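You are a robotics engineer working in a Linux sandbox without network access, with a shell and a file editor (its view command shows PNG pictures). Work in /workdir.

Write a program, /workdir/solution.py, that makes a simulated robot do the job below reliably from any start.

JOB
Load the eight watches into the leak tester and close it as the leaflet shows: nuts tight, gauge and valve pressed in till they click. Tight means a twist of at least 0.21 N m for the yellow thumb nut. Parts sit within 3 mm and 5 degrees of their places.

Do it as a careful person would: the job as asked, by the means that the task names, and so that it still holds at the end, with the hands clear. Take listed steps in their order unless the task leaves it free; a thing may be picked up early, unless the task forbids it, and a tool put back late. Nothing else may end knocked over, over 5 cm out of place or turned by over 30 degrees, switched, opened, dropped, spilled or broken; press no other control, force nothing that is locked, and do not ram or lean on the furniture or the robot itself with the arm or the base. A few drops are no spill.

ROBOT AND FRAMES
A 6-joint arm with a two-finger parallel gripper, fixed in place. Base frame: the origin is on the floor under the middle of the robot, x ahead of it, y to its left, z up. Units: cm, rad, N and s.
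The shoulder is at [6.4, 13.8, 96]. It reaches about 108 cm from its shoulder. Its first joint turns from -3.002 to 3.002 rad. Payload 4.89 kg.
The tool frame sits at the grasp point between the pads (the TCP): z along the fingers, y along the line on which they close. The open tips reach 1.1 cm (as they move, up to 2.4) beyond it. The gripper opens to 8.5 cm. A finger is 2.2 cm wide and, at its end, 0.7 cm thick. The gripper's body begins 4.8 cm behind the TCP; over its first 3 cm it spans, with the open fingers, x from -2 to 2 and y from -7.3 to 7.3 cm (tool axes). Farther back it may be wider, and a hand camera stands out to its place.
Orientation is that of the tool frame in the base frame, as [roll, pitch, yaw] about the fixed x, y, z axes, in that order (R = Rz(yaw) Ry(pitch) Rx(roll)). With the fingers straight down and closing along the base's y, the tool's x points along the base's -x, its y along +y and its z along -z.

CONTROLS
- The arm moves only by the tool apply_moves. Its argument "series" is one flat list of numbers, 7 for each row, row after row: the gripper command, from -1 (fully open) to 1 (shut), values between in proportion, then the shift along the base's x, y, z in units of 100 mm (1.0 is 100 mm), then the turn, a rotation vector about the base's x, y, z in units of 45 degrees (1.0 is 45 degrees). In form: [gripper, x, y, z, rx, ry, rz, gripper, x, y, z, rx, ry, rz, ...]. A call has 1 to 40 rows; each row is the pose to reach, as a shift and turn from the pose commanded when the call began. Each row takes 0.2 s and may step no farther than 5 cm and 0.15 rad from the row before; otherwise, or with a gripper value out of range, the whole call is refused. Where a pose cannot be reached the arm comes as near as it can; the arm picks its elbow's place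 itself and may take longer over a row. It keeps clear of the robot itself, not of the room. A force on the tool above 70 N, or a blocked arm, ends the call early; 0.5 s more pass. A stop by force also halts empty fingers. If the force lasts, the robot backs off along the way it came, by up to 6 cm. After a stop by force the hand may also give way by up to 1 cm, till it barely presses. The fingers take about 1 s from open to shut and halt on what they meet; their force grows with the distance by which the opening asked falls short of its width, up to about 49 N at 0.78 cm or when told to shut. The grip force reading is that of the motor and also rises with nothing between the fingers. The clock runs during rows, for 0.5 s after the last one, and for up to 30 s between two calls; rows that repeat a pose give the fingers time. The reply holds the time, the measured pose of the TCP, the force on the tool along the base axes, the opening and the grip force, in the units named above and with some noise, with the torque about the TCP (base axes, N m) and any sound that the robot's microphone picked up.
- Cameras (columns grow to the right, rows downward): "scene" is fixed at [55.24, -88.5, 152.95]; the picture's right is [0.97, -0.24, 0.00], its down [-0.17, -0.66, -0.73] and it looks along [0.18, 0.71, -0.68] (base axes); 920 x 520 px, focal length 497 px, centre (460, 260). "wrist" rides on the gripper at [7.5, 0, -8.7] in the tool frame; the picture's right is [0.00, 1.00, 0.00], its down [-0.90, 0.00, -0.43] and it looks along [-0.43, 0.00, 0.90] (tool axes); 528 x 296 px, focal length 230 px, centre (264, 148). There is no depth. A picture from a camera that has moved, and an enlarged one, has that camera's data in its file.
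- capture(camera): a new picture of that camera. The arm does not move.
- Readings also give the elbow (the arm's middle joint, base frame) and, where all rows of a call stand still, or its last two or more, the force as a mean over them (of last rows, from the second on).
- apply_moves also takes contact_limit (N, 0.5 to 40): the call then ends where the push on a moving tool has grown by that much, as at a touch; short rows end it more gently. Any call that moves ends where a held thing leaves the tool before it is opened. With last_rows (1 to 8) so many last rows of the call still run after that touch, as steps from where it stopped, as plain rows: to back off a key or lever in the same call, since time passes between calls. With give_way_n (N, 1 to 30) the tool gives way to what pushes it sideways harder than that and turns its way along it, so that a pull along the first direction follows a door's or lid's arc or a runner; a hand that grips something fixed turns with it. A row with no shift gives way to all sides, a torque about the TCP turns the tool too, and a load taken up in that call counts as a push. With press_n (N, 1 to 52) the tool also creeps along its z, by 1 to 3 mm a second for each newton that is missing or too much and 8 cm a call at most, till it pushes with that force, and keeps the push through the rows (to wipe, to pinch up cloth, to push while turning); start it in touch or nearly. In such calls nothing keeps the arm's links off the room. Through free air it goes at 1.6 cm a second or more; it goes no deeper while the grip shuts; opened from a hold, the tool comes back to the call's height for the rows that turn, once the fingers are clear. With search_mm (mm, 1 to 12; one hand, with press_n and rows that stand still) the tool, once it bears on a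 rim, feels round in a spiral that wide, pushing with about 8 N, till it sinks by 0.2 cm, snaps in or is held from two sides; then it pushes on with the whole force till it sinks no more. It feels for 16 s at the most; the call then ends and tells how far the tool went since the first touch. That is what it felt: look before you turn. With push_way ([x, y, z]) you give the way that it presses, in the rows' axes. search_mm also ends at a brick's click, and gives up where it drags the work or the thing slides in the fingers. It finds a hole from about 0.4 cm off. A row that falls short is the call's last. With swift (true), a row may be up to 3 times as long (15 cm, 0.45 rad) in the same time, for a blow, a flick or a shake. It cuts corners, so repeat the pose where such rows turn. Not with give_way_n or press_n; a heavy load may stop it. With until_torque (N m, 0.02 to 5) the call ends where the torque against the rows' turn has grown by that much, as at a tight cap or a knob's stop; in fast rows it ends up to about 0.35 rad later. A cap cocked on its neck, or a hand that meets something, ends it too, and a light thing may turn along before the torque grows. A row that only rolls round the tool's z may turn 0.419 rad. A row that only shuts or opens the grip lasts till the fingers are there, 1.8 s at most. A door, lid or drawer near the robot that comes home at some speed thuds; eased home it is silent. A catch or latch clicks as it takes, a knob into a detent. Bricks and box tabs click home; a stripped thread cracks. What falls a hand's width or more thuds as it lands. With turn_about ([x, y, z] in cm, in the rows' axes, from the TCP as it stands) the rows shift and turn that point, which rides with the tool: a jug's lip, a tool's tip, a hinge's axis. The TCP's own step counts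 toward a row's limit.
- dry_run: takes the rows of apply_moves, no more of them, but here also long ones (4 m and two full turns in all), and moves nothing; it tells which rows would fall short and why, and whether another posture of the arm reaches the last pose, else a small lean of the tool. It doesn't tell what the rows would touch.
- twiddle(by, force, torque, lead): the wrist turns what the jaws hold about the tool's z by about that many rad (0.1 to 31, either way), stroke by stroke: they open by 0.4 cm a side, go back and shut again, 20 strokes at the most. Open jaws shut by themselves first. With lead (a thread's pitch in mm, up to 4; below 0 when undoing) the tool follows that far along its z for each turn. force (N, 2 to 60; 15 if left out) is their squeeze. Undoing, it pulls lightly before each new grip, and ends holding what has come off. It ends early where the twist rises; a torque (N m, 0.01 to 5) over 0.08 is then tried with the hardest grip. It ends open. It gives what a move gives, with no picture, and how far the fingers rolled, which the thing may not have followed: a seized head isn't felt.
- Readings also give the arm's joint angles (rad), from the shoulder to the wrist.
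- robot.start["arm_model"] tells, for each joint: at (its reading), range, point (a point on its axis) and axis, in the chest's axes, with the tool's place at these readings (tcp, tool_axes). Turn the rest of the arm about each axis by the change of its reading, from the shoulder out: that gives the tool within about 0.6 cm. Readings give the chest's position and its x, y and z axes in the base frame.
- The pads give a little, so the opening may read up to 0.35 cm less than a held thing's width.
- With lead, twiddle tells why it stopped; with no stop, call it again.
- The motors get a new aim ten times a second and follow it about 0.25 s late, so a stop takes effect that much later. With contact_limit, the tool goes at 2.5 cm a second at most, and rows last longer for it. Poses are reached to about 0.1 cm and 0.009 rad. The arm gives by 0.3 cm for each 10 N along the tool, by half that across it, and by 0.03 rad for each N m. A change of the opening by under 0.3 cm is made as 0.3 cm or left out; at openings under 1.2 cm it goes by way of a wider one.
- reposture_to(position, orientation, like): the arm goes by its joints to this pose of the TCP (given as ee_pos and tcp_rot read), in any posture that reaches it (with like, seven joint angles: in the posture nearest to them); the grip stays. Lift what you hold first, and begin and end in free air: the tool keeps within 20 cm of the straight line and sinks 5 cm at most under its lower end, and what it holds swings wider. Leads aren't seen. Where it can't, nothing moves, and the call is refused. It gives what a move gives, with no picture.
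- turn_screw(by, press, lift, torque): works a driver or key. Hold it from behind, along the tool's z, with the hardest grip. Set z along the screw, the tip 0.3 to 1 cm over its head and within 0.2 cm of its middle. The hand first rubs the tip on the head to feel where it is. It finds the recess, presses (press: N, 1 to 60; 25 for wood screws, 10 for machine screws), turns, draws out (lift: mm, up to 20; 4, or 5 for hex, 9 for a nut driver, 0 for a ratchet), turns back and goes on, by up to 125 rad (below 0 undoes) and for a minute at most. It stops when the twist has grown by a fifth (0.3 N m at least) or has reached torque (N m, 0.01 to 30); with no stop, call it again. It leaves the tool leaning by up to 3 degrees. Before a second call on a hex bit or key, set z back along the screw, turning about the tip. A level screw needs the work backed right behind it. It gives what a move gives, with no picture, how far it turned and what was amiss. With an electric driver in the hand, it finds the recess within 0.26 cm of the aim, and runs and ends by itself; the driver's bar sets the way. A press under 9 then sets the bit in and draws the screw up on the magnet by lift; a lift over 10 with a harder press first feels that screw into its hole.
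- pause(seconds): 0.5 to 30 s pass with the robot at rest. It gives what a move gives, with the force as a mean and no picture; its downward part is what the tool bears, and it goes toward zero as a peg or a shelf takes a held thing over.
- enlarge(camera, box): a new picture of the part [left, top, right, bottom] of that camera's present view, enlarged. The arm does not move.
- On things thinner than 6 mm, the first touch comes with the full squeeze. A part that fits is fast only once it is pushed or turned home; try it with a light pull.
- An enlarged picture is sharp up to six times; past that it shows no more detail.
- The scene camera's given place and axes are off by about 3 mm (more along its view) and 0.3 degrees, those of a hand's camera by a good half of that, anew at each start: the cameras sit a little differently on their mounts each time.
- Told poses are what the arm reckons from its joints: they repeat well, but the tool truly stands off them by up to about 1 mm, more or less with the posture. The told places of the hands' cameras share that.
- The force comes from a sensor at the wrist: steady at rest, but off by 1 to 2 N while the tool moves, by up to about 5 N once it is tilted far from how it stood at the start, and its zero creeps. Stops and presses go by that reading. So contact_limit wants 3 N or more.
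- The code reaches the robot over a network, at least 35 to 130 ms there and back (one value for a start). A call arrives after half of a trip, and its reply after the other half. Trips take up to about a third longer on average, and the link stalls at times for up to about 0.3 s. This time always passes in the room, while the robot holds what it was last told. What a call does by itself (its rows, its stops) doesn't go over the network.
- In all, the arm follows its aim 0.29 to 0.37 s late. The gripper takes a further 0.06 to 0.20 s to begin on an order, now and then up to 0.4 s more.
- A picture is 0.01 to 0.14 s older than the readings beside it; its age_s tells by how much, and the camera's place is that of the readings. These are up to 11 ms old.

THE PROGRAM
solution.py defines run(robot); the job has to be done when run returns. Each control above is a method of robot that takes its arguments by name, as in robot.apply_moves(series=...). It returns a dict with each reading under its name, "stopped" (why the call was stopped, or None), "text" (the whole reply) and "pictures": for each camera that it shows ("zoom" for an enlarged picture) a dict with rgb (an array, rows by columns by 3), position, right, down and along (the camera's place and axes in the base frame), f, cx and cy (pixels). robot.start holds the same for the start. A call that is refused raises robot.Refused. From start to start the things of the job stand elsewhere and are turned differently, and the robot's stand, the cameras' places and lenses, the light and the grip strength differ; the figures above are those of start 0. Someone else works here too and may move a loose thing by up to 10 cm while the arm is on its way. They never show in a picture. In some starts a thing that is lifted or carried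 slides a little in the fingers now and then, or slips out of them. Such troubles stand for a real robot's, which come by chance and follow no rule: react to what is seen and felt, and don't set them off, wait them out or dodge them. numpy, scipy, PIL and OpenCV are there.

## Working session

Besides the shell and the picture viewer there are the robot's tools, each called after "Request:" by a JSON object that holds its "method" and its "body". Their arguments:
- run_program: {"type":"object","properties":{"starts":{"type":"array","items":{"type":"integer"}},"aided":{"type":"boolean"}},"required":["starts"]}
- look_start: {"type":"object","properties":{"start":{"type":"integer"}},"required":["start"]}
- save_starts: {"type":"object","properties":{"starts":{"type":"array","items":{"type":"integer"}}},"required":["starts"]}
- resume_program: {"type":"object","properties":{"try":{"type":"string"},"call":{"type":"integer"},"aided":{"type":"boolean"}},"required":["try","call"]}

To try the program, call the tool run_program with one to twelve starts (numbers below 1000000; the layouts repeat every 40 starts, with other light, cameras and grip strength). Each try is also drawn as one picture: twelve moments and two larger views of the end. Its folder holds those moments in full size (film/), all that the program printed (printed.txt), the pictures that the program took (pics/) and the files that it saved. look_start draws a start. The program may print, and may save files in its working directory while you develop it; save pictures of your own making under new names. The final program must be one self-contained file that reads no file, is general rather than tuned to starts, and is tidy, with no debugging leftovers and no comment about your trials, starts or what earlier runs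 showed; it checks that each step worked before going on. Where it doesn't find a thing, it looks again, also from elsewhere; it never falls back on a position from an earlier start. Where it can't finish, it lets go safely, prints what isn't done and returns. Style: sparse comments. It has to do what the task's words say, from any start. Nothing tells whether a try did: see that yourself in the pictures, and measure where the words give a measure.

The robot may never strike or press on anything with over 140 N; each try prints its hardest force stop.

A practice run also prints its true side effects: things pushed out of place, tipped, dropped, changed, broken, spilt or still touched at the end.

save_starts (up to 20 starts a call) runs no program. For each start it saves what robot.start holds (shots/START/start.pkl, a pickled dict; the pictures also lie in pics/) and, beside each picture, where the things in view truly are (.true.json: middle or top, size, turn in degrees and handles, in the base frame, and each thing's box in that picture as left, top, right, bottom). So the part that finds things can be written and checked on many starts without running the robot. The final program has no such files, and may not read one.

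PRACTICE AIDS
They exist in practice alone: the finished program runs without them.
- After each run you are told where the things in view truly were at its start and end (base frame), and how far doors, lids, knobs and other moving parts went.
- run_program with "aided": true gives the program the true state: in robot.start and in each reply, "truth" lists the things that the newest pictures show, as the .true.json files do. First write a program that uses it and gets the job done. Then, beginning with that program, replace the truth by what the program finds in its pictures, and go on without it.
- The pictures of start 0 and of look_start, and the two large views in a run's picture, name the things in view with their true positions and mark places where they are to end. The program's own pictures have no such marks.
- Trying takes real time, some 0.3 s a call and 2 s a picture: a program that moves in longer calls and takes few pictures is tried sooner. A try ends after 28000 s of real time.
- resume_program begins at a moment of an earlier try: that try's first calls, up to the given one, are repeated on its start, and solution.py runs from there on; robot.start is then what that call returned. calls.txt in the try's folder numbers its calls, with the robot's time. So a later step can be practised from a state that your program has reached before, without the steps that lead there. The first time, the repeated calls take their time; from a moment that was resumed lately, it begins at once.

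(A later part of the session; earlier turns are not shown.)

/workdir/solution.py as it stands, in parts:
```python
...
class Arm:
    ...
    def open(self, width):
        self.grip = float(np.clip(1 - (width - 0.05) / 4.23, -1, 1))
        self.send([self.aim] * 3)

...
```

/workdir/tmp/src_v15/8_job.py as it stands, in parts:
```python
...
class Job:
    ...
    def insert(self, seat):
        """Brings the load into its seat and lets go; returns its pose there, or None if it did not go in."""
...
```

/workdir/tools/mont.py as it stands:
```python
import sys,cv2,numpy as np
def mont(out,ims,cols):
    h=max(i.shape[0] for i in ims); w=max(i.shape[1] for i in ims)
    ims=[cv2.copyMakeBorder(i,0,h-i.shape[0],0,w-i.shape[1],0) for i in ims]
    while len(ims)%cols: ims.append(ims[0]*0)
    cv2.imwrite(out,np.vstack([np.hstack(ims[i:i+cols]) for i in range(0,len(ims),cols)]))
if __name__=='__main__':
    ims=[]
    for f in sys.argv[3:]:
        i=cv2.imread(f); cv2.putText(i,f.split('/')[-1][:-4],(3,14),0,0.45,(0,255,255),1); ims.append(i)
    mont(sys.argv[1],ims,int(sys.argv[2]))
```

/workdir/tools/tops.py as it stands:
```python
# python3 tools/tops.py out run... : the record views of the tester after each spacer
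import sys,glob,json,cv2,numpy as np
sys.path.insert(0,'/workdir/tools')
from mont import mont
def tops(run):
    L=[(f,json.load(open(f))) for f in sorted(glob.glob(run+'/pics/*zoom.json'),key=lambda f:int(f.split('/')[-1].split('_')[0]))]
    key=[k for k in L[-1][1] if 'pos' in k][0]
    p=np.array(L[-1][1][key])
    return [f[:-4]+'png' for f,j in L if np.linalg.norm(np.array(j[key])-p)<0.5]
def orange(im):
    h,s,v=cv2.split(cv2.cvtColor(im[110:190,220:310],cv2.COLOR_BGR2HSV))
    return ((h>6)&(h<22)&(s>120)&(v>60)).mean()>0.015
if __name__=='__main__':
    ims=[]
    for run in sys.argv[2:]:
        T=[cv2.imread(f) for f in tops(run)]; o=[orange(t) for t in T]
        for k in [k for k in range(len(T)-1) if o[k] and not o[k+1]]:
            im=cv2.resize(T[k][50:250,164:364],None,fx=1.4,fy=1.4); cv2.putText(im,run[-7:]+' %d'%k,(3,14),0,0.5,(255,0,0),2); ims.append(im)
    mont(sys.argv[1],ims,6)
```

View /workdir/tmp/b.png

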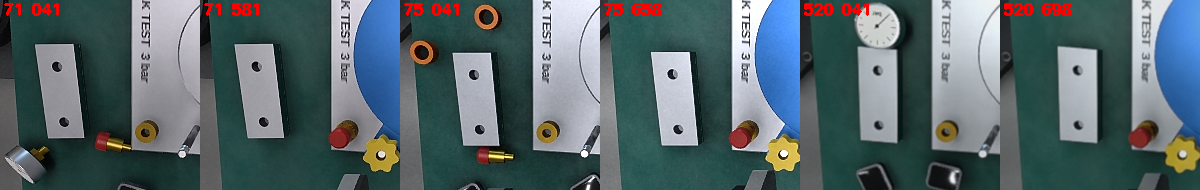

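Request:
{"method": "run_program", "body": {"starts": [521,522,526,528,531,533,537,539,540,543,546,549]}}

```text
start 521: the program ran to its end; ended at 1641 s after 581 calls; force stops 0; side effects: none; picture: runs/063_start521/film.png
truly, at the start (base frame, cm): red sealing ring middle [91.2, 28.4, 75.5], turned 10.0 degrees; clear pressure barrel middle [98.4, 8.4, 77.5], turned -96.0 degrees; blue pressure lid middle [94.8, -52.0, 75.7], turned -83.0 degrees; carousel disc middle [70.6, 28.4, 74.8], turned 8.0 degrees; orange spacer middle [82.6, 4.5, 74.6], turned -83.0 degrees; sealed grey watch middle [72.7, -29.8, 74.5], turned -94.0 degrees; sealed grey watch middle [68.3, -39.1, 74.5], turned -115.0 degrees; sealed grey watch middle [65.0, -56.8, 74.5], turned 76.0 degrees; sealed grey watch middle [66.5, -47.5, 74.5], turned 91.0 degrees; carousel disc middle [71.2, 9.0, 74.8], turned 158.0 degrees; orange spacer middle [68.8, -6.4, 74.6], turned 84.0 degrees; sealed grey watch middle [77.2, -57.1, 74.5], turned 155.0 degrees; sealed grey watch middle [74.4, -36.6, 74.5], turned -88.0 degrees; sealed grey watch middle [75.9, -68.8, 74.5], turned -70.0 degrees; sealed grey watch middle [77.4, -49.9, 74.5], turned -71.0 degrees; yellow thumb nut middle [75.8, -42.9, 74.9], turned -61.0 degrees
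truly, at the end (base frame, cm): red sealing ring middle [86.1, -13.4, 75.8], turned -21.0 degrees; clear pressure barrel middle [86.0, -13.5, 79.6], turned -144.0 degrees; blue pressure lid middle [87.6, -13.5, 84.3], turned -90.0 degrees; carousel disc middle [86.0, -13.5, 77.6], turned 0.0 degrees; sealed grey watch middle [82.1, -13.5, 77.7], turned -180.0 degrees; carousel disc middle [86.0, -13.5, 80.4], turned 179.0 degrees; sealed grey watch middle [86.0, -9.6, 77.7], turned 90.0 degrees; sealed grey watch middle [82.1, -13.5, 80.5], turned 179.0 degrees; yellow thumb nut middle [95.2, -13.5, 84.8], turned -34.0 degrees; yellow thumb nut middle [81.4, -21.5, 84.8], turned -61.0 degrees; yellow thumb nut middle [81.4, -5.5, 84.8], turned -53.0 degrees; pressure gauge middle [86.1, -13.5, 86.9], turned -131.0 degrees; red relief valve middle [76.2, -22.0, 77.9], turned 154.0 degrees; fitting holder middle [67.5, -19.5, 74.9], turned -90.0 degrees; leaflet middle [121.5, -13.5, 87.3], turned -90.0 degrees

start 522: the program ran to its end; ended at 1622 s after 591 calls; force stops 0; side effects: none; picture: runs/063_start522/film.png
truly, at the start (base frame, cm): red sealing ring middle [76.9, 48.9, 75.5], turned -4.0 degrees; clear pressure barrel middle [81.0, 28.2, 77.5], turned 169.0 degrees; blue pressure lid middle [80.1, -23.0, 75.7], turned -104.0 degrees; carousel disc middle [58.9, 52.2, 74.8], turned 164.0 degrees; orange spacer middle [57.5, 11.2, 74.6], turned -33.0 degrees; sealed grey watch middle [58.1, -10.6, 74.5], turned -132.0 degrees; sealed grey watch middle [55.0, -17.1, 74.5], turned -22.0 degrees; sealed grey watch middle [53.7, -27.9, 74.5], turned -12.0 degrees; sealed grey watch middle [80.6, -39.8, 74.5], turned 136.0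 degrees; carousel disc middle [58.6, 28.8, 74.8], turned -140.0 degrees; orange spacer middle [50.1, 9.4, 74.6], turned 110.0 degrees; sealed grey watch middle [61.0, -16.4, 74.5], turned 89.0 degrees; sealed grey watch middle [54.1, -43.5, 74.5], turned -166.0 degrees; sealed grey watch middle [62.5, -23.5, 74.5], turned -89.0 degrees; sealed grey watch middle [61.6, -35.2, 74.5], turned -111.0 degrees; yellow thumb nut middle [49.4, -17.5, 74.9], turned 3.0 degrees
truly, at the end (base frame, cm): red sealing ring middle [70.9, 6.6, 75.8], turned -33.0 degrees; clear pressure barrel middle [71.0, 6.4, 79.6], turned 137.0 degrees; blue pressure lid middle [72.6, 6.4, 84.3], turned -90.0 degrees; carousel disc middle [71.0, 6.5, 80.4], turned 91.0 degrees; carousel disc middle [71.0, 6.6, 77.6], turned 180.0 degrees; yellow thumb nut middle [66.4, -1.5, 84.8], turned 18.0 degrees; yellow thumb nut middle [80.2, 6.5, 84.8], turned 150.0 degrees; yellow thumb nut middle [66.4, 14.5, 84.8], turned -30.0 degrees; pressure gauge middle [71.0, 6.4, 86.9], turned 134.0 degrees; red relief valve middle [61.2, -2.0, 77.9], turned 174.0 degrees; fitting holder middle [52.5, 0.5, 74.9], turned -90.0 degrees; leaflet middle [102.5, 12.8, 87.3], turned -87.0 degrees

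start 526: the program ran to its end; ended at 1436 s after 526 calls; force stops 0; side effects: none; picture: runs/063_start526/film.png
truly, at the start (base frame, cm): red sealing ring middle [86.9, 24.5, 75.5], turned 1.0 degrees; clear pressure barrel middle [81.0, 1.7, 77.5], turned 2.0 degrees; blue pressure lid middle [85.6, -48.7, 75.7], turned 92.0 degrees; carousel disc middle [65.5, 24.5, 74.8], turned -176.0 degrees; orange spacer middle [61.1, -7.7, 74.6], turned 6.0 degrees; sealed grey watch middle [53.4, -34.3, 74.5], turned 88.0 degrees; sealed grey watch middle [55.6, -44.1, 74.5], turned -109.0 degrees; sealed grey watch middle [58.4, -68.0, 74.5], turned -86.0 degrees; sealed grey watch middle [74.3, -63.0, 74.5], turned 74.0 degrees; carousel disc middle [61.6, 4.9, 74.8], turned 69.0 degrees; orange spacer middle [58.6, -12.9, 74.6], turned -41.0 degrees; sealed grey watch middle [70.2, -33.7, 74.5], turned -106.0 degrees; sealed grey watch middle [63.4, -40.1, 74.5], turned -88.0 degrees; sealed grey watch middle [58.4, -62.0, 74.5], turned -173.0 degrees; sealed grey watch middle [70.3, -53.4, 74.5], turned -65.0 degrees; yellow thumb nut middle [65.6, -65.0, 74.9], turned -104.0 degrees
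truly, at the end (base frame, cm): red sealing ring middle [76.0, -18.4, 75.8], turned -29.0 degrees; clear pressure barrel middle [76.0, -18.5, 79.6], turned -2.0 degrees; blue pressure lid middle [75.3, -19.9, 84.3], turned 150.0 degrees; carousel disc middle [76.1, -18.5, 77.6], turned 180.0 degrees; sealed grey watch middle [76.0, -14.5, 80.5], turned 92.0 degrees; carousel disc middle [76.1, -18.5, 80.4], turned 91.0 degrees; sealed grey watch middle [76.1, -14.6, 77.7], turned 89.0 degrees; yellow thumb nut middle [71.4, -10.5, 84.8], turned -82.0 degrees; yellow thumb nut middle [71.4, -26.5, 84.8], turned 43.0 degrees; yellow thumb nut middle [85.2, -18.5, 84.8], turned -26.0 degrees; pressure gauge middle [76.0, -18.5, 86.9], turned -173.0 degrees; red relief valve middle [66.2, -27.0, 77.9], turned 146.0 degrees; fitting holder middle [57.5, -24.5, 74.9], turned -90.0 degrees; leaflet middle [104.3, -11.9, 87.3], turned -97.0 degrees

start 528: the program ran to its end; ended at 1874 s after 695 calls; force stops 0; side effects: none; picture: runs/063_start528/film.png
truly, at the start (base frame, cm): red sealing ring middle [89.5, 31.3, 75.5], turned -6.0 degrees; clear pressure barrel middle [89.4, 7.1, 77.5], turned 55.0 degrees; blue pressure lid middle [86.6, -40.9, 75.7], turned 69.0 degrees; carousel disc middle [68.5, 32.5, 74.8], turned -100.0 degrees; orange spacer middle [62.8, -9.9, 74.6], turned 170.0 degrees; sealed grey watch middle [62.0, -35.0, 74.5], turned -67.0 degrees; sealed grey watch middle [65.8, -43.3, 74.5], turned -27.0 degrees; sealed grey watch middle [59.6, -43.6, 74.5], turned -171.0 degrees; sealed grey watch middle [61.1, -51.6, 74.5], turned -87.0 degrees; carousel disc middle [66.3, 11.3, 74.8], turned -58.0 degrees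; orange spacer middle [63.7, -5.2, 74.6], turned 66.0 degrees; sealed grey watch middle [69.2, -34.3, 74.5], turned -93.0 degrees; sealed grey watch middle [66.8, -55.3, 74.5], turned -11.0 degrees; sealed grey watch middle [86.9, -60.1, 74.5], turned 37.0 degrees; sealed grey watch middle [69.3, -49.3, 74.5], turned -97.0 degrees; yellow thumb nut middle [61.2, -57.6, 74.9], turned 6.0 degrees
truly, at the end (base frame, cm): red sealing ring middle [81.0, -13.5, 75.8], turned -33.0 degrees; clear pressure barrel middle [81.0, -13.5, 79.6], turned 39.0 degrees; blue pressure lid middle [80.2, -12.2, 84.3], turned 30.0 degrees; carousel disc middle [81.0, -13.5, 77.6], turned -90.0 degrees; sealed grey watch middle [81.0, -17.4, 80.5], turned -90.0 degrees; carousel disc middle [81.0, -13.5, 80.4], turned -90.0 degrees; sealed grey watch middle [81.0, -17.4, 77.7], turned -90.0 degrees; yellow thumb nut middle [76.4, -5.5, 84.8], turned 29.0 degrees; yellow thumb nut middle [76.4, -21.5, 84.8], turned 17.0 degrees; yellow thumb nut middle [90.2, -13.5, 84.8], turned -56.0 degrees; pressure gauge middle [80.9, -13.5, 86.9], turned -179.0 degrees; red relief valve middle [71.2, -22.0, 77.9], turned -130.0 degrees; fitting holder middle [62.5, -19.5, 74.9], turned -90.0 degrees; leaflet middle [113.8, -15.7, 87.3], turned -91.0 degrees
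A watch slipped out of the fingers.
A watch slipped out of the fingers.

start 531: the program ran to its end; ended at 1588 s after 604 calls; force stops 0; side effects: none; picture: runs/063_start531/film.png
truly, at the start (base frame, cm): red sealing ring middle [77.1, 21.9, 75.5], turned 1.0 degrees; clear pressure barrel middle [87.3, -2.1, 77.5], turned 14.0 degrees; blue pressure lid middle [85.5, -50.2, 75.7], turned 163.0 degrees; carousel disc middle [59.7, 25.7, 74.8], turned 2.0 degrees; orange spacer middle [59.6, -19.0, 74.6], turned 104.0 degrees; sealed grey watch middle [54.5, -40.1, 74.5], turned -62.0 degrees; sealed grey watch middle [59.1, -47.4, 74.5], turned -99.0 degrees; sealed grey watch middle [58.1, -56.4, 74.5], turned 26.0 degrees; sealed grey watch middle [56.9, -78.7, 74.5], turned 70.0 degrees; carousel disc middle [65.3, -1.6, 74.8], turned -112.0 degrees; orange spacer middle [54.4, -17.9, 74.6], turned -34.0 degrees; sealed grey watch middle [63.8, -38.9, 74.5], turned 35.0 degrees; sealed grey watch middle [67.6, -46.2, 74.5], turned -135.0 degrees; sealed grey watch middle [69.3, -52.3, 74.5], turned -80.0 degrees; sealed grey watch middle [75.6, -65.9, 74.5], turned -127.0 degrees; yellow thumb nut middle [66.6, -60.9, 74.9], turned 172.0 degrees
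truly, at the end (base frame, cm): red sealing ring middle [76.0, -23.4, 75.8], turned -43.0 degrees; clear pressure barrel middle [76.1, -23.5, 79.6], turned -16.0 degrees; blue pressure lid middle [75.3, -24.9, 84.3], turned 150.0 degrees; carousel disc middle [76.0, -23.5, 80.4], turned 0.0 degrees; sealed grey watch middle [76.1, -27.4, 80.5], turned -90.0 degrees; carousel disc middle [76.0, -23.5, 77.6], turned -90.0 degrees; sealed grey watch middle [76.1, -27.4, 77.7], turned -90.0 degrees; yellow thumb nut middle [85.2, -23.5, 84.8], turned -147.0 degrees; yellow thumb nut middle [71.4, -31.5, 84.8], turned -125.0 degrees; yellow thumb nut middle [71.4, -15.5, 84.8], turned 85.0 degrees; pressure gauge middle [76.1, -23.5, 86.9], turned -151.0 degrees; red relief valve middle [66.2, -32.0, 77.9], turned -128.0 degrees; fitting holder middle [57.5, -29.5, 74.9], turned -90.0 degrees; leaflet middle [109.0, -22.9, 87.3], turned -89.0 degrees
A disc slipped out of the fingers.
A disc slipped out of the fingers.

start 533: the program ran to its end; ended at 1567 s after 545 calls; force stops 0; side effects: none; picture: runs/063_start533/film.png
truly, at the start (base frame, cm): red sealing ring middle [78.5, 27.0, 75.5], turned 1.0 degrees; clear pressure barrel middle [78.5, 3.7, 77.5], turned 0.0 degrees; blue pressure lid middle [87.4, -47.8, 75.7], turned -178.0 degrees; carousel disc middle [60.7, 24.8, 74.8], turned -100.0 degrees; orange spacer middle [57.1, -7.9, 74.6], turned 125.0 degrees; sealed grey watch middle [57.7, -37.4, 74.5], turned -15.0 degrees; sealed grey watch middle [78.4, -68.2, 74.5], turned -21.0 degrees; sealed grey watch middle [56.5, -43.4, 74.5], turned -178.0 degrees; sealed grey watch middle [61.9, -63.2, 74.5], turned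 -16.0 degrees; carousel disc middle [60.5, 5.9, 74.8], turned -55.0 degrees; orange spacer middle [57.9, -14.8, 74.6], turned 119.0 degrees; sealed grey watch middle [71.9, -44.9, 74.5], turned 73.0 degrees; sealed grey watch middle [64.0, -42.7, 74.5], turned -82.0 degrees; sealed grey watch middle [68.5, -31.9, 74.5], turned 78.0 degrees; sealed grey watch middle [68.8, -56.3, 74.5], turned -120.0 degrees; yellow thumb nut middle [56.1, -61.3, 74.9], turned 96.0 degrees
truly, at the end (base frame, cm): red sealing ring middle [76.0, -18.5, 75.8], turned -34.0 degrees; clear pressure barrel middle [76.1, -18.5, 79.6], turned -15.0 degrees; blue pressure lid middle [75.2, -19.9, 84.3], turned 150.0 degrees; carousel disc middle [76.0, -18.5, 77.6], turned -90.0 degrees; carousel disc middle [76.0, -18.5, 80.4], turned -89.0 degrees; yellow thumb nut middle [71.4, -26.5, 84.8], turned 119.0 degrees; yellow thumb nut middle [71.4, -10.5, 84.8], turned -106.0 degrees; yellow thumb nut middle [85.2, -18.5, 84.8], turned -146.0 degrees; pressure gauge middle [76.0, -18.5, 86.9], turned 159.0 degrees; red relief valve middle [66.2, -27.0, 77.9], turned -75.0 degrees; fitting holder middle [57.5, -24.5, 74.9], turned -90.0 degrees; leaflet middle [102.4, -7.1, 87.3], turned -80.0 degrees

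start 537: the program ran to its end; ended at 1525 s after 567 calls; force stops 0; side effects: none; picture: runs/063_start537/film.png
truly, at the start (base frame, cm): red sealing ring middle [80.8, 28.9, 75.5], turned 7.0 degrees; clear pressure barrel middle [89.9, 8.4, 77.5], turned -104.0 degrees; blue pressure lid middle [86.5, -39.4, 75.7], turned 5.0 degrees; carousel disc middle [62.8, 29.5, 74.8], turned -83.0 degrees; orange spacer middle [57.5, -9.7, 74.6], turned 115.0 degrees; sealed grey watch middle [54.2, -28.8, 74.5], turned 14.0 degrees; sealed grey watch middle [60.5, -36.9, 74.5], turned -81.0 degrees; sealed grey watch middle [54.8, -39.5, 74.5], turned -84.0 degrees; sealed grey watch middle [62.0, -56.9, 74.5], turned -24.0 degrees; carousel disc middle [63.4, 8.8, 74.8], turned -87.0 degrees; orange spacer middle [62.8, -11.2, 74.6], turned 26.0 degrees; sealed grey watch middle [71.5, -29.8, 74.5], turned -33.0 degrees; sealed grey watch middle [82.7, -65.4, 74.5], turned -161.0 degrees; sealed grey watch middle [63.2, -43.1, 74.5], turned -97.0 degrees; sealed grey watch middle [70.6, -53.4, 74.5], turned -121.0 degrees; yellow thumb nut middle [70.3, -67.9, 74.9], turned 81.0 degrees
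truly, at the end (base frame, cm): red sealing ring middle [76.0, -13.4, 75.8], turned -41.0 degrees; clear pressure barrel middle [76.0, -13.4, 79.6], turned -107.0 degrees; blue pressure lid middle [75.2, -12.1, 84.3], turned 30.0 degrees; carousel disc middle [76.1, -13.5, 77.6], turned -90.0 degrees; carousel disc middle [76.0, -13.6, 80.4], turned -90.0 degrees; yellow thumb nut middle [71.4, -21.5, 84.8], turned 54.0 degrees; yellow thumb nut middle [85.2, -13.5, 84.8], turned -96.0 degrees; yellow thumb nut middle [71.4, -5.5, 84.8], turned 111.0 degrees; pressure gauge middle [76.0, -13.4, 86.9], turned 11.0 degrees; red relief valve middle [66.2, -22.0, 77.9], turned 147.0 degrees; fitting holder middle [57.5, -19.5, 74.9], turned -90.0 degrees; leaflet middle [110.9, -14.1, 87.3], turned -90.0 degrees

start 539: the program ran to its end; ended at 1516 s after 556 calls; force stops 0; side effects: none; picture: runs/063_start539/film.png
truly, at the start (base frame, cm): red sealing ring middle [89.1, -17.3, 75.5], turned -55.0 degrees; clear pressure barrel middle [75.0, -39.4, 77.5], turned 63.0 degrees; blue pressure lid middle [41.8, -70.6, 75.7], turned 104.0 degrees; carousel disc middle [72.6, -6.5, 74.8], turned -120.0 degrees; orange spacer middle [43.6, -27.0, 74.6], turned -73.0 degrees; sealed grey watch middle [22.2, -52.8, 74.5], turned -130.0 degrees; sealed grey watch middle [26.7, -58.7, 74.5], turned -48.0 degrees; sealed grey watch middle [19.0, -72.7, 74.5], turned 158.0 degrees; sealed grey watch middle [1.8, -67.3, 74.5], turned 118.0 degrees; carousel disc middle [60.8, -20.0, 74.8], turned -158.0 degrees; orange spacer middle [47.0, -23.5, 74.6], turned -120.0 degrees; sealed grey watch middle [33.0, -46.7, 74.5], turned -138.0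 degrees; sealed grey watch middle [15.8, -65.8, 74.5], turned -131.0 degrees; sealed grey watch middle [32.1, -55.4, 74.5], turned 111.0 degrees; sealed grey watch middle [20.1, -61.3, 74.5], turned -156.0 degrees; yellow thumb nut middle [7.6, -71.7, 74.9], turned 8.0 degrees
truly, at the end (base frame, cm): red sealing ring middle [54.9, -45.6, 75.8], turned -85.0 degrees; clear pressure barrel middle [54.8, -45.6, 79.6], turned 51.0 degrees; blue pressure lid middle [53.3, -46.0, 84.3], turned 105.0 degrees; carousel disc middle [54.9, -45.6, 77.6], turned -135.0 degrees; sealed grey watch middle [52.0, -42.9, 80.5], turned 135.0 degrees; carousel disc middle [54.8, -45.7, 80.4], turned -135.0 degrees; sealed grey watch middle [52.1, -42.9, 77.7], turned 135.0 degrees; yellow thumb nut middle [45.9, -48.0, 84.8], turned 44.0 degrees; yellow thumb nut middle [57.2, -36.7, 84.8], turned -153.0 degrees; yellow thumb nut middle [61.3, -52.1, 84.8], turned 143.0 degrees; pressure gauge middle [54.8, -45.6, 86.9], turned -15.0 degrees; red relief valve middle [41.9, -44.7, 77.9], turned 119.0 degrees; fitting holder middle [37.5, -36.8, 74.9], turned -135.0 degrees; leaflet middle [76.1, -70.7, 87.3], turned -135.0 degrees
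A disc slipped out of the fingers.
A nut slipped out of the fingers.

start 540: the program ran to its end; ended at 1951 s after 728 calls; force stops 0; side effects: none; picture: runs/063_start540/film.png
truly, at the start (base frame, cm): red sealing ring middle [94.6, 17.8, 75.5], turned 21.0 degrees; clear pressure barrel middle [90.9, -4.4, 77.5], turned 133.0 degrees; blue pressure lid middle [89.7, -46.8, 75.7], turned -72.0 degrees; carousel disc middle [69.0, 19.0, 74.8], turned 159.0 degrees; orange spacer middle [65.6, -14.2, 74.6], turned -4.0 degrees; sealed grey watch middle [65.8, -19.6, 74.5], turned -85.0 degrees; sealed grey watch middle [59.3, -44.9, 74.5], turned -116.0 degrees; sealed grey watch middle [79.3, -74.0, 74.5], turned -18.0 degrees; sealed grey watch middle [66.9, -66.8, 74.5], turned 157.0 degrees; carousel disc middle [68.5, -0.2, 74.8], turned -25.0 degrees; orange spacer middle [59.4, -20.4, 74.6], turned 100.0 degrees; sealed grey watch middle [68.5, -38.9, 74.5], turned -122.0 degrees; sealed grey watch middle [73.1, -45.2, 74.5], turned -179.0 degrees; sealed grey watch middle [67.6, -30.0, 74.5], turned 1.0 degrees; sealed grey watch middle [65.2, -56.3, 74.5], turned -103.0 degrees; yellow thumb nut middle [60.6, -67.8, 74.9], turned 73.0 degrees
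truly, at the end (base frame, cm): red sealing ring middle [81.0, -23.4, 75.8], turned -12.0 degrees; clear pressure barrel middle [81.0, -23.5, 79.6], turned 117.0 degrees; blue pressure lid middle [82.6, -23.5, 84.3], turned -90.0 degrees; carousel disc middle [81.0, -23.6, 80.4], turned 180.0 degrees; sealed grey watch middle [81.1, -19.6, 77.7], turned 90.0 degrees; carousel disc middle [81.1, -23.5, 77.6], turned 0.0 degrees; sealed grey watch middle [81.1, -19.7, 80.5], turned 89.0 degrees; yellow thumb nut middle [76.4, -31.5, 84.8], turned 25.0 degrees; yellow thumb nut middle [90.2, -23.5, 84.8], turned 161.0 degrees; yellow thumb nut middle [76.4, -15.5, 84.8], turned -57.0 degrees; pressure gauge middle [81.0, -23.5, 86.9], turned -58.0 degrees; red relief valve middle [71.2, -32.0, 77.9], turned 99.0 degrees; fitting holder middle [62.5, -29.5, 74.9], turned -90.0 degrees; leaflet middle [115.0, -20.0, 87.3], turned -87.0 degrees
A lid slipped out of the fingers.

start 543: the program ran to its end; ended at 1691 s after 567 calls; force stops 0; side effects: none; picture: runs/063_start543/film.png
truly, at the start (base frame, cm): red sealing ring middle [78.4, 43.2, 75.5], turned -17.0 degrees; clear pressure barrel middle [78.1, 23.0, 77.5], turned 176.0 degrees; blue pressure lid middle [72.2, -24.8, 75.7], turned -126.0 degrees; carousel disc middle [51.9, 46.4, 74.8], turned -4.0 degrees; orange spacer middle [52.0, 8.5, 74.6], turned 167.0 degrees; sealed grey watch middle [44.4, -14.1, 74.5], turned -155.0 degrees; sealed grey watch middle [51.5, -28.3, 74.5], turned 28.0 degrees; sealed grey watch middle [46.7, -50.9, 74.5], turned 103.0 degrees; sealed grey watch middle [52.9, -49.8, 74.5], turned 14.0 degrees; carousel disc middle [57.9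, 23.1, 74.8], turned 91.0 degrees; orange spacer middle [45.7, 7.9, 74.6], turned -81.0 degrees; sealed grey watch middle [51.8, -13.9, 74.5], turned 52.0 degrees; sealed grey watch middle [47.6, -21.6, 74.5], turned -101.0 degrees; sealed grey watch middle [61.3, -54.4, 74.5], turned -122.0 degrees; sealed grey watch middle [54.4, -36.4, 74.5], turned -93.0 degrees; yellow thumb nut middle [45.1, -29.6, 74.9], turned 69.0 degrees
truly, at the end (base frame, cm): red sealing ring middle [66.0, 1.6, 75.8], turned -47.0 degrees; clear pressure barrel middle [66.0, 1.5, 79.6], turned 159.0 degrees; blue pressure lid middle [67.6, 1.5, 84.3], turned -90.0 degrees; carousel disc middle [66.0, 1.6, 77.6], turned 0.0 degrees; sealed grey watch middle [62.1, 1.5, 77.7], turned -180.0 degrees; sealed grey watch middle [62.2, 1.4, 80.5], turned -179.0 degrees; sealed grey watch middle [66.0, 5.5, 77.7], turned 90.0 degrees; carousel disc middle [66.1, 1.5, 80.4], turned 90.0 degrees; yellow thumb nut middle [61.4, -6.5, 84.8], turned 82.0 degrees; yellow thumb nut middle [61.4, 9.5, 84.8], turned 87.0 degrees; yellow thumb nut middle [75.2, 1.5, 84.8], turned 21.0 degrees; pressure gauge middle [66.0, 1.5, 86.9], turned 174.0 degrees; red relief valve middle [56.2, -7.0, 77.9], turned 44.0 degrees; fitting holder middle [47.5, -4.5, 74.9], turned -90.0 degrees; leaflet middle [99.5, 2.4, 87.3], turned -87.0 degrees

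start 546: the program ran to its end; ended at 1495 s after 538 calls; force stops 0; side effects: none; picture: runs/063_start546/film.png
truly, at the start (base frame, cm): red sealing ring middle [77.2, 36.5, 75.5], turned 1.0 degrees; clear pressure barrel middle [77.1, 15.2, 77.5], turned 91.0 degrees; blue pressure lid middle [75.0, -27.3, 75.7], turned 67.0 degrees; carousel disc middle [57.2, 38.6, 74.8], turned 158.0 degrees; orange spacer middle [64.3, 25.0, 74.6], turned 150.0 degrees; sealed grey watch middle [53.7, -23.6, 74.5], turned 3.0 degrees; sealed grey watch middle [55.7, -30.4, 74.5], turned -93.0 degrees; sealed grey watch middle [57.1, -38.1, 74.5], turned -123.0 degrees; sealed grey watch middle [66.0, -59.9, 74.5], turned -98.0 degrees; carousel disc middle [59.6, 13.6, 74.8], turned -104.0 degrees; orange spacer middle [49.1, 1.5, 74.6], turned 179.0 degrees; sealed grey watch middle [59.3, -51.5, 74.5], turned -115.0 degrees; sealed grey watch middle [75.6, -45.9, 74.5], turned 167.0 degrees; sealed grey watch middle [67.2, -47.7, 74.5], turned 79.0 degrees; sealed grey watch middle [52.8, -44.3, 74.5], turned -95.0 degrees; yellow thumb nut middle [51.0, -62.1, 74.9], turned 131.0 degrees
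truly, at the end (base frame, cm): red sealing ring middle [70.9, -8.4, 75.8], turned -44.0 degrees; clear pressure barrel middle [71.0, -8.5, 79.6], turned 63.0 degrees; blue pressure lid middle [70.2, -7.1, 84.3], turned 30.0 degrees; carousel disc middle [71.0, -8.5, 80.4], turned 93.0 degrees; sealed grey watch middle [71.1, -12.4, 77.7], turned -90.0 degrees; carousel disc middle [71.0, -8.5, 77.6], turned -90.0 degrees; sealed grey watch middle [67.1, -8.5, 77.7], turned 179.0 degrees; sealed grey watch middle [71.3, -12.4, 80.5], turned -87.0 degrees; yellow thumb nut middle [66.4, -0.5, 84.8], turned 176.0 degrees; yellow thumb nut middle [66.4, -16.5, 84.8], turned 53.0 degrees; yellow thumb nut middle [80.2, -8.5, 84.8], turned 171.0 degrees; pressure gauge middle [70.9, -8.4, 86.9], turned 63.0 degrees; red relief valve middle [61.2, -17.0, 77.9], turned 26.0 degrees; fitting holder middle [52.5, -14.5, 74.9], turned -90.0 degrees; leaflet middle [102.9, 4.1, 87.3], turned -80.0 degrees
A nut slipped out of the fingers.

start 549: the program ran to its end; ended at 1506 s after 520 calls; force stops 0; side effects: none; picture: runs/063_start549/film.png
truly, at the start (base frame, cm): red sealing ring middle [78.4, 34.2, 75.5], turned 21.0 degrees; clear pressure barrel middle [82.8, 13.3, 77.5], turned 10.0 degrees; blue pressure lid middle [84.3, -42.7, 75.7], turned -26.0 degrees; carousel disc middle [57.8, 34.5, 74.8], turned 72.0 degrees; orange spacer middle [71.5, -25.2, 74.6], turned 111.0 degrees; sealed grey watch middle [64.4, -52.6, 74.5], turned 132.0 degrees; sealed grey watch middle [56.7, -28.7, 74.5], turned -59.0 degrees; sealed grey watch middle [62.5, -60.3, 74.5], turned -16.0 degrees; sealed grey watch middle [55.7, -43.3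, 74.5], turned -137.0 degrees; carousel disc middle [62.0, 13.1, 74.8], turned 114.0 degrees; orange spacer middle [57.7, -5.5, 74.6], turned -77.0 degrees; sealed grey watch middle [65.2, -25.6, 74.5], turned -101.0 degrees; sealed grey watch middle [66.2, -32.6, 74.5], turned -85.0 degrees; sealed grey watch middle [64.5, -38.8, 74.5], turned -103.0 degrees; sealed grey watch middle [66.2, -44.7, 74.5], turned -85.0 degrees; yellow thumb nut middle [57.1, -51.6, 74.9], turned -72.0 degrees
truly, at the end (base frame, cm): red sealing ring middle [76.0, -8.4, 75.8], turned -10.0 degrees; clear pressure barrel middle [76.0, -8.5, 79.6], turned -6.0 degrees; blue pressure lid middle [75.2, -7.3, 84.3], turned 30.0 degrees; carousel disc middle [76.0, -8.5, 77.6], turned 90.0 degrees; carousel disc middle [76.0, -8.5, 80.4], turned 91.0 degrees; yellow thumb nut middle [71.4, -0.5, 84.8], turned -29.0 degrees; yellow thumb nut middle [71.4, -16.5, 84.8], turned -9.0 degrees; yellow thumb nut middle [85.2, -8.5, 84.8], turned -96.0 degrees; pressure gauge middle [76.0, -8.6, 86.9], turned -160.0 degrees; red relief valve middle [66.2, -17.0, 77.9], turned 175.0 degrees; fitting holder middle [57.5, -14.5, 74.9], turned -90.0 degrees; leaflet middle [110.9, 0.3, 87.3], turned -89.0 degrees
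```

```bash
cd /workdir && cmp solution.py tmp/final_v15.py && echo same && ls -d runs/063_* && python3 tools/tops.py tmp/a.png runs/063_* && python3 -c "
from PIL import Image
print(Image.open('tmp/a.png').size)"; python3 tools/lint.py
```

```text
same
runs/063_start521
runs/063_start522
runs/063_start526
runs/063_start528
runs/063_start531
runs/063_start533
runs/063_start537
runs/063_start539
runs/063_start540
runs/063_start543
runs/063_start546
runs/063_start549
(1680, 1120)
unused top ['run']
2345 lines; docstrings 75 comments 9 longest 120 over120 0 triple blank 0
```

View /workdir/tmp/a.png

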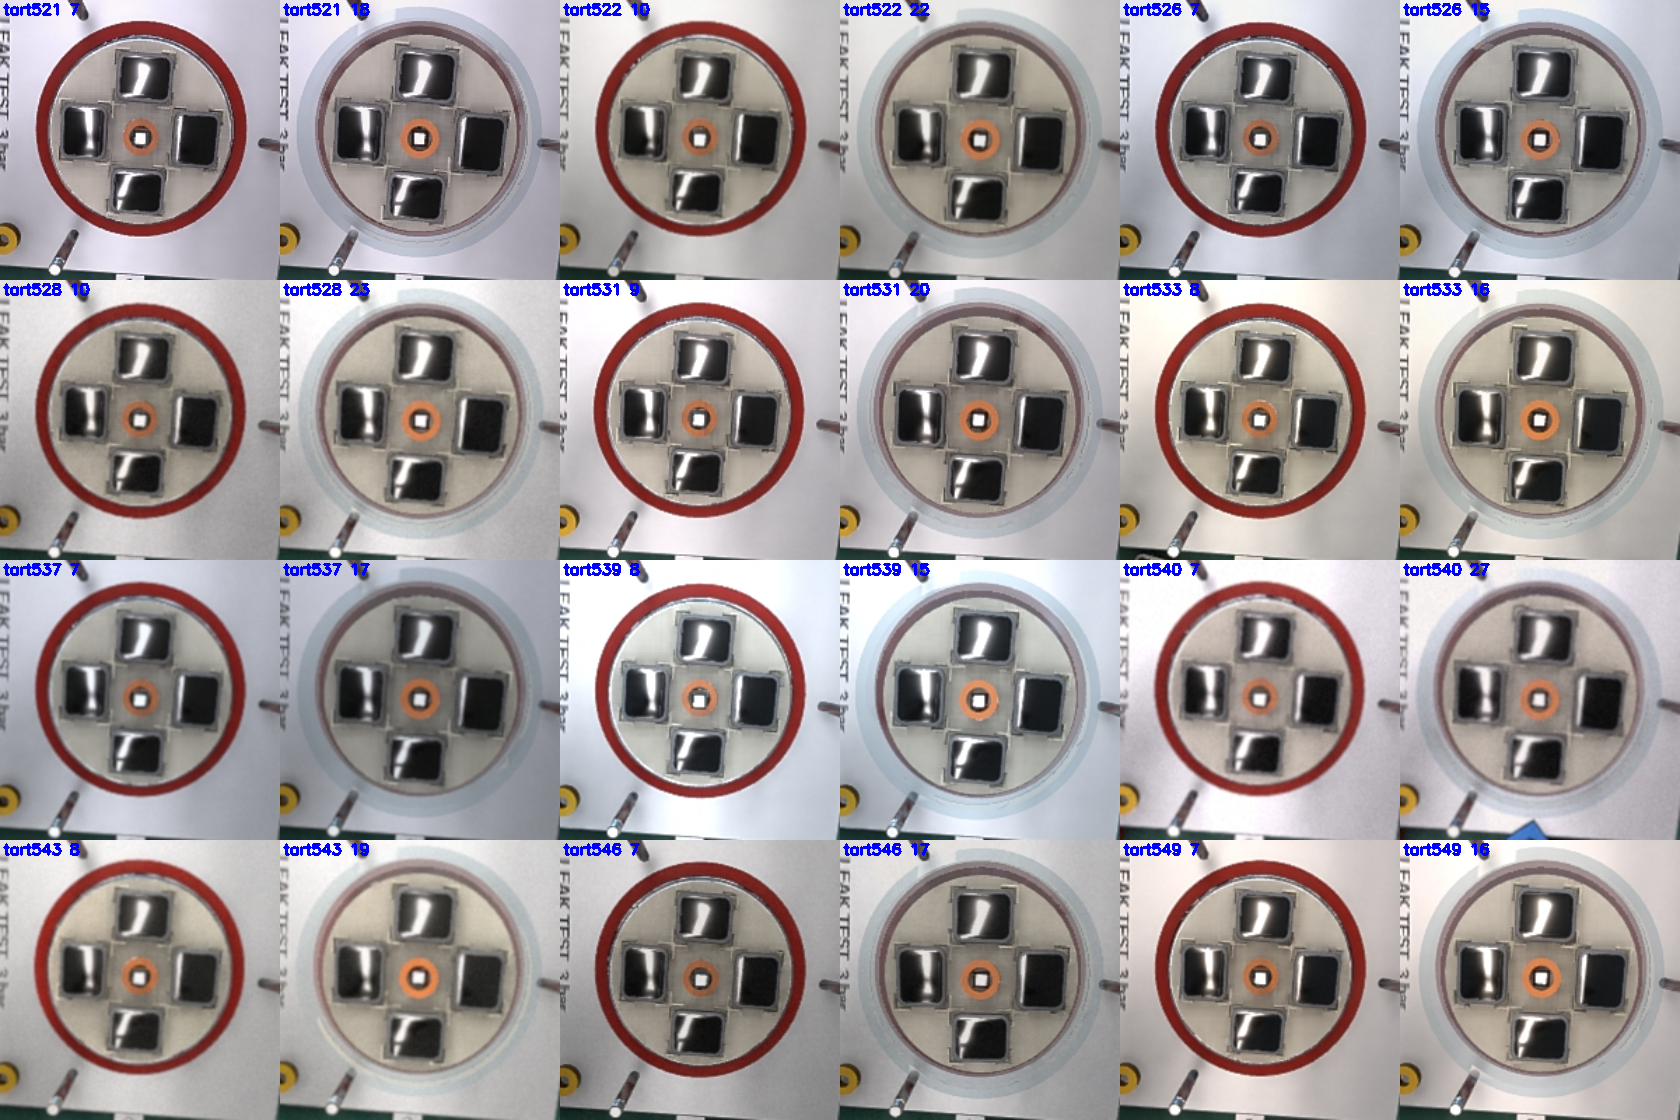

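```bash
cd /workdir && cat tools/tops.py && ls tools && for d in runs/063_* runs/061_*; do echo "== $d"; tail -n 4 $d/printed.txt; done
```

```text
# python3 tools/tops.py out run... : the record views of the tester after each spacer
import sys,glob,json,cv2,numpy as np
sys.path.insert(0,'/workdir/tools')
from mont import mont
def tops(run):
    L=[(f,json.load(open(f))) for f in sorted(glob.glob(run+'/pics/*zoom.json'),key=lambda f:int(f.split('/')[-1].split('_')[0]))]
    key=[k for k in L[-1][1] if 'pos' in k][0]
    p=np.array(L[-1][1][key])
    return [f[:-4]+'png' for f,j in L if np.linalg.norm(np.array(j[key])-p)<0.5]
def orange(im):
    h,s,v=cv2.split(cv2.cvtColor(im[110:190,220:310],cv2.COLOR_BGR2HSV))
    return ((h>6)&(h<22)&(s>120)&(v>60)).mean()>0.015
if __name__=='__main__':
    ims=[]
    for run in sys.argv[2:]:
        T=[cv2.imread(f) for f in tops(run)]; o=[orange(t) for t in T]
        for k in [k for k in range(len(T)-1) if o[k] and not o[k+1]]:
            im=cv2.resize(T[k][50:250,164:364],None,fx=1.4,fy=1.4); cv2.putText(im,run[-7:]+' %d'%k,(3,14),0,0.5,(255,0,0),2); ims.append(im)
    mont(sys.argv[1],ims,6)
ed.py
kv.py
lg.sh
lib0.py
lint.py
m1.py
m2.py
m3.py
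m4.py
m5.py
meas.py
mont.py
off.py
ortho.py
pl.py
sv.py
t1.py
top.py
tops.py
== runs/063_start521
== runs/063_start522
== runs/063_start526
== runs/063_start528
A watch slipped out of the fingers.
A watch slipped out of the fingers.
== runs/063_start531
A disc slipped out of the fingers.
A disc slipped out of the fingers.
== runs/063_start533
== runs/063_start537
== runs/063_start539
A disc slipped out of the fingers.
A nut slipped out of the fingers.
== runs/063_start540
A lid slipped out of the fingers.
== runs/063_start543
== runs/063_start546
A nut slipped out of the fingers.
== runs/063_start549
== runs/061_start520
A watch slipped out of the fingers.
A disc slipped out of the fingers.
A valve slipped out of the fingers.
== runs/061_start523
== runs/061_start70
A disc slipped out of the fingers.
A nut slipped out of the fingers.
== runs/061_start71
== runs/061_start72
A watch slipped out of the fingers.
== runs/061_start73
== runs/061_start74
A watch slipped out of the fingers.
A nut slipped out of the fingers.
== runs/061_start75
A watch slipped out of the fingers.
== runs/061_start76
== runs/061_start77
== runs/061_start78
== runs/061_start79
```

```bash
cd /workdir && ls runs/063_start540 runs/063_start540/film && cat tools/mont.py && python3 - <<'E'
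import sys,cv2
sys.path.insert(0,'tools')
from tops import tops
from mont import mont
T=tops('runs/063_start540'); print(len(T))
ims=[]
for k in list(range(0,len(T),3))[:12]:
    im=cv2.imread(T[k]); cv2.putText(im,T[k].split('/')[-1],(3,14),0,0.5,(255,0,0),2); ims.append(im)
mont('tmp/b.png',ims,3)
E
```

```text
runs/063_start540:
calls.txt
film
film.png
pics
printed.txt
solution.py

runs/063_start540/film:
00_0s.png
01_51s.png
02_106s.png
03_165s.png
04_267s.png
05_413s.png
06_641s.png
07_839s.png
08_1036s.png
09_1270s.png
10_1626s.png
11_1951s.png
import sys,cv2,numpy as np
def mont(out,ims,cols):
    h=max(i.shape[0] for i in ims); w=max(i.shape[1] for i in ims)
    ims=[cv2.copyMakeBorder(i,0,h-i.shape[0],0,w-i.shape[1],0) for i in ims]
    while len(ims)%cols: ims.append(ims[0]*0)
    cv2.imwrite(out,np.vstack([np.hstack(ims[i:i+cols]) for i in range(0,len(ims),cols)]))
if __name__=='__main__':
    ims=[]
    for f in sys.argv[3:]:
        i=cv2.imread(f); cv2.putText(i,f.split('/')[-1][:-4],(3,14),0,0.45,(0,255,255),1); ims.append(i)
    mont(sys.argv[1],ims,int(sys.argv[2]))
38
```

View /workdir/tmp/b.png

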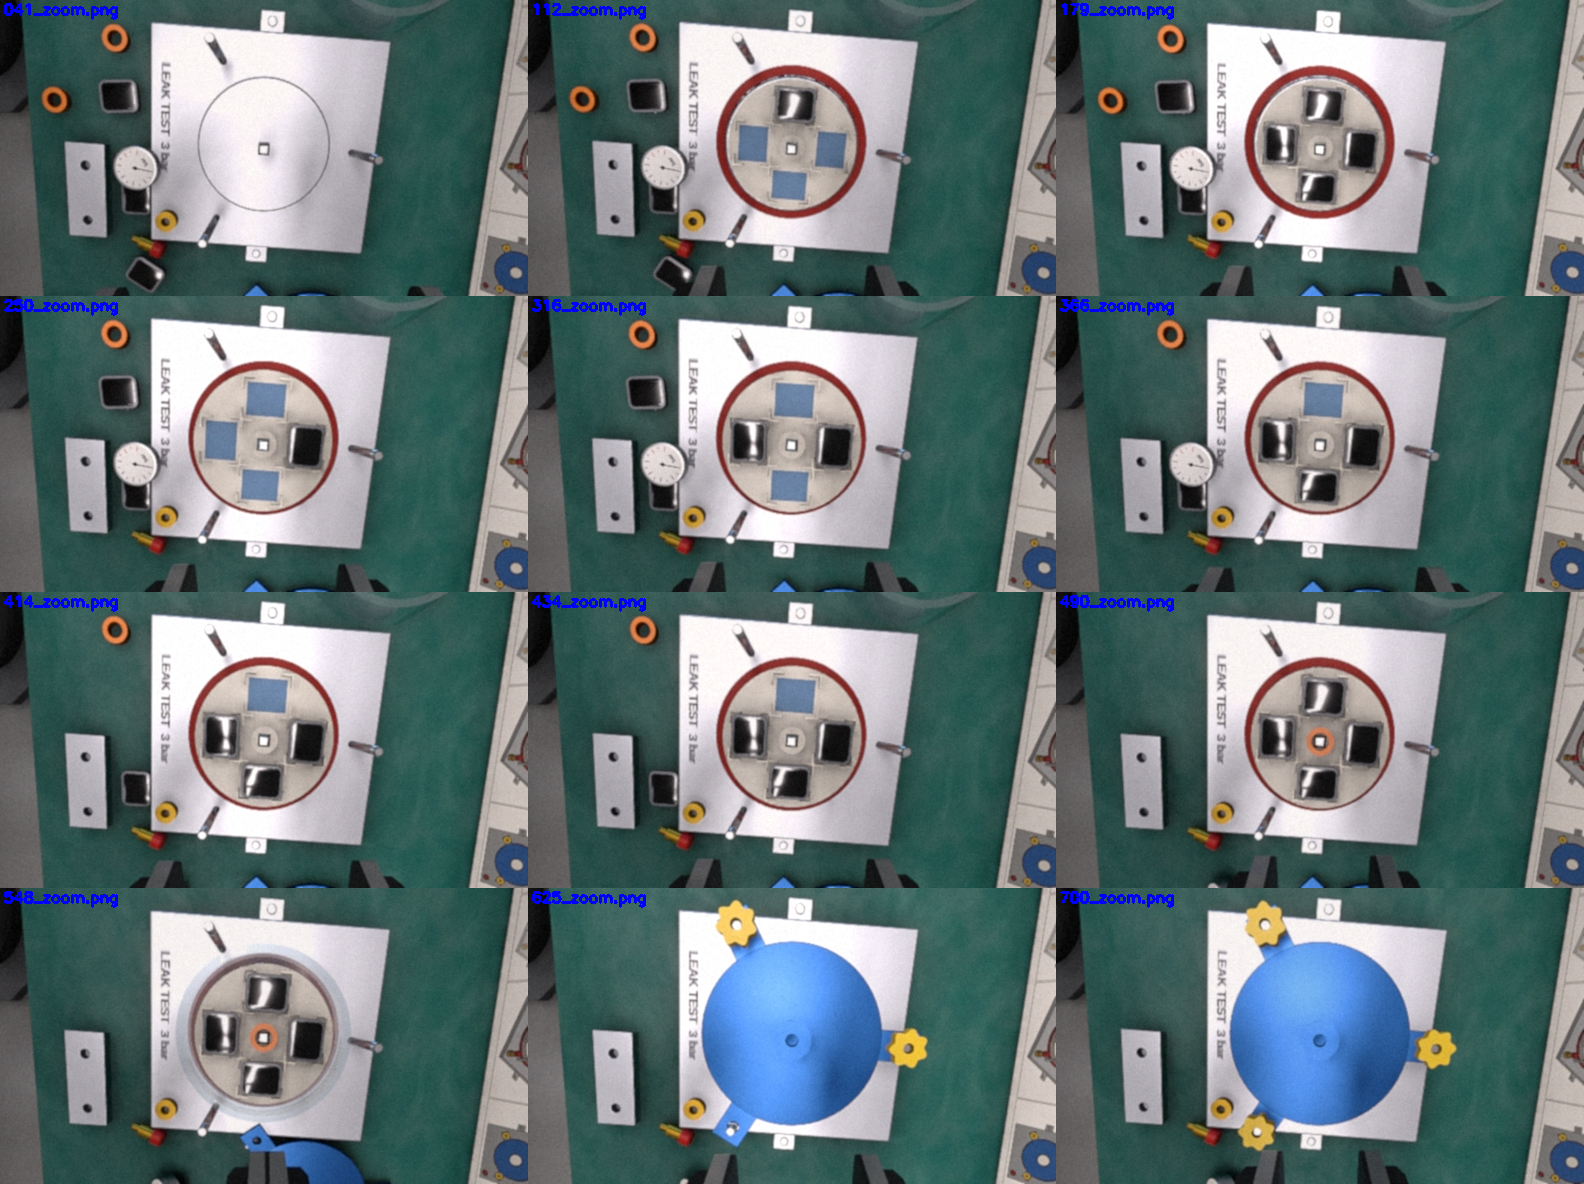

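```bash
cd /workdir && n=0; for d in runs/061_* runs/063_*; do cmp -s solution.py $d/solution.py && n=$((n+1)); done; echo "identical in $n tries"; grep -nE "open\(|imread|imwrite|pickle|truth|np\.load|np\.save" solution.py | head; python3 -m py_compile solution.py && echo compiles; cat runs/061_*/printed.txt runs/063_*/printed.txt | sort | uniq -c
```

```text
identical in 24 tries
1014:    def open(self, width):
1667:        self.arm.open(grip.width - 0.3 if part.kind in ("watch", "spacer", "nut") else 0.0)
1735:                arm.open(0.0)
1744:                arm.open(5.0)
1750:        self.arm.open(width + 0.2 + 2 * gap)
2006:        arm.open(grip.width + 2 * plan.gap)
2048:            arm.open(grip.width + 2 * plan.gap)
2214:        self.arm.open(3.9)
2295:            self.arm.open(4.2)
2329:        arm.open(arm.width + 0.8)
compiles
      5 A disc slipped out of the fingers.
      1 A lid slipped out of the fingers.
      4 A nut slipped out of the fingers.
      1 A valve slipped out of the fingers.
      6 A watch slipped out of the fingers.
```

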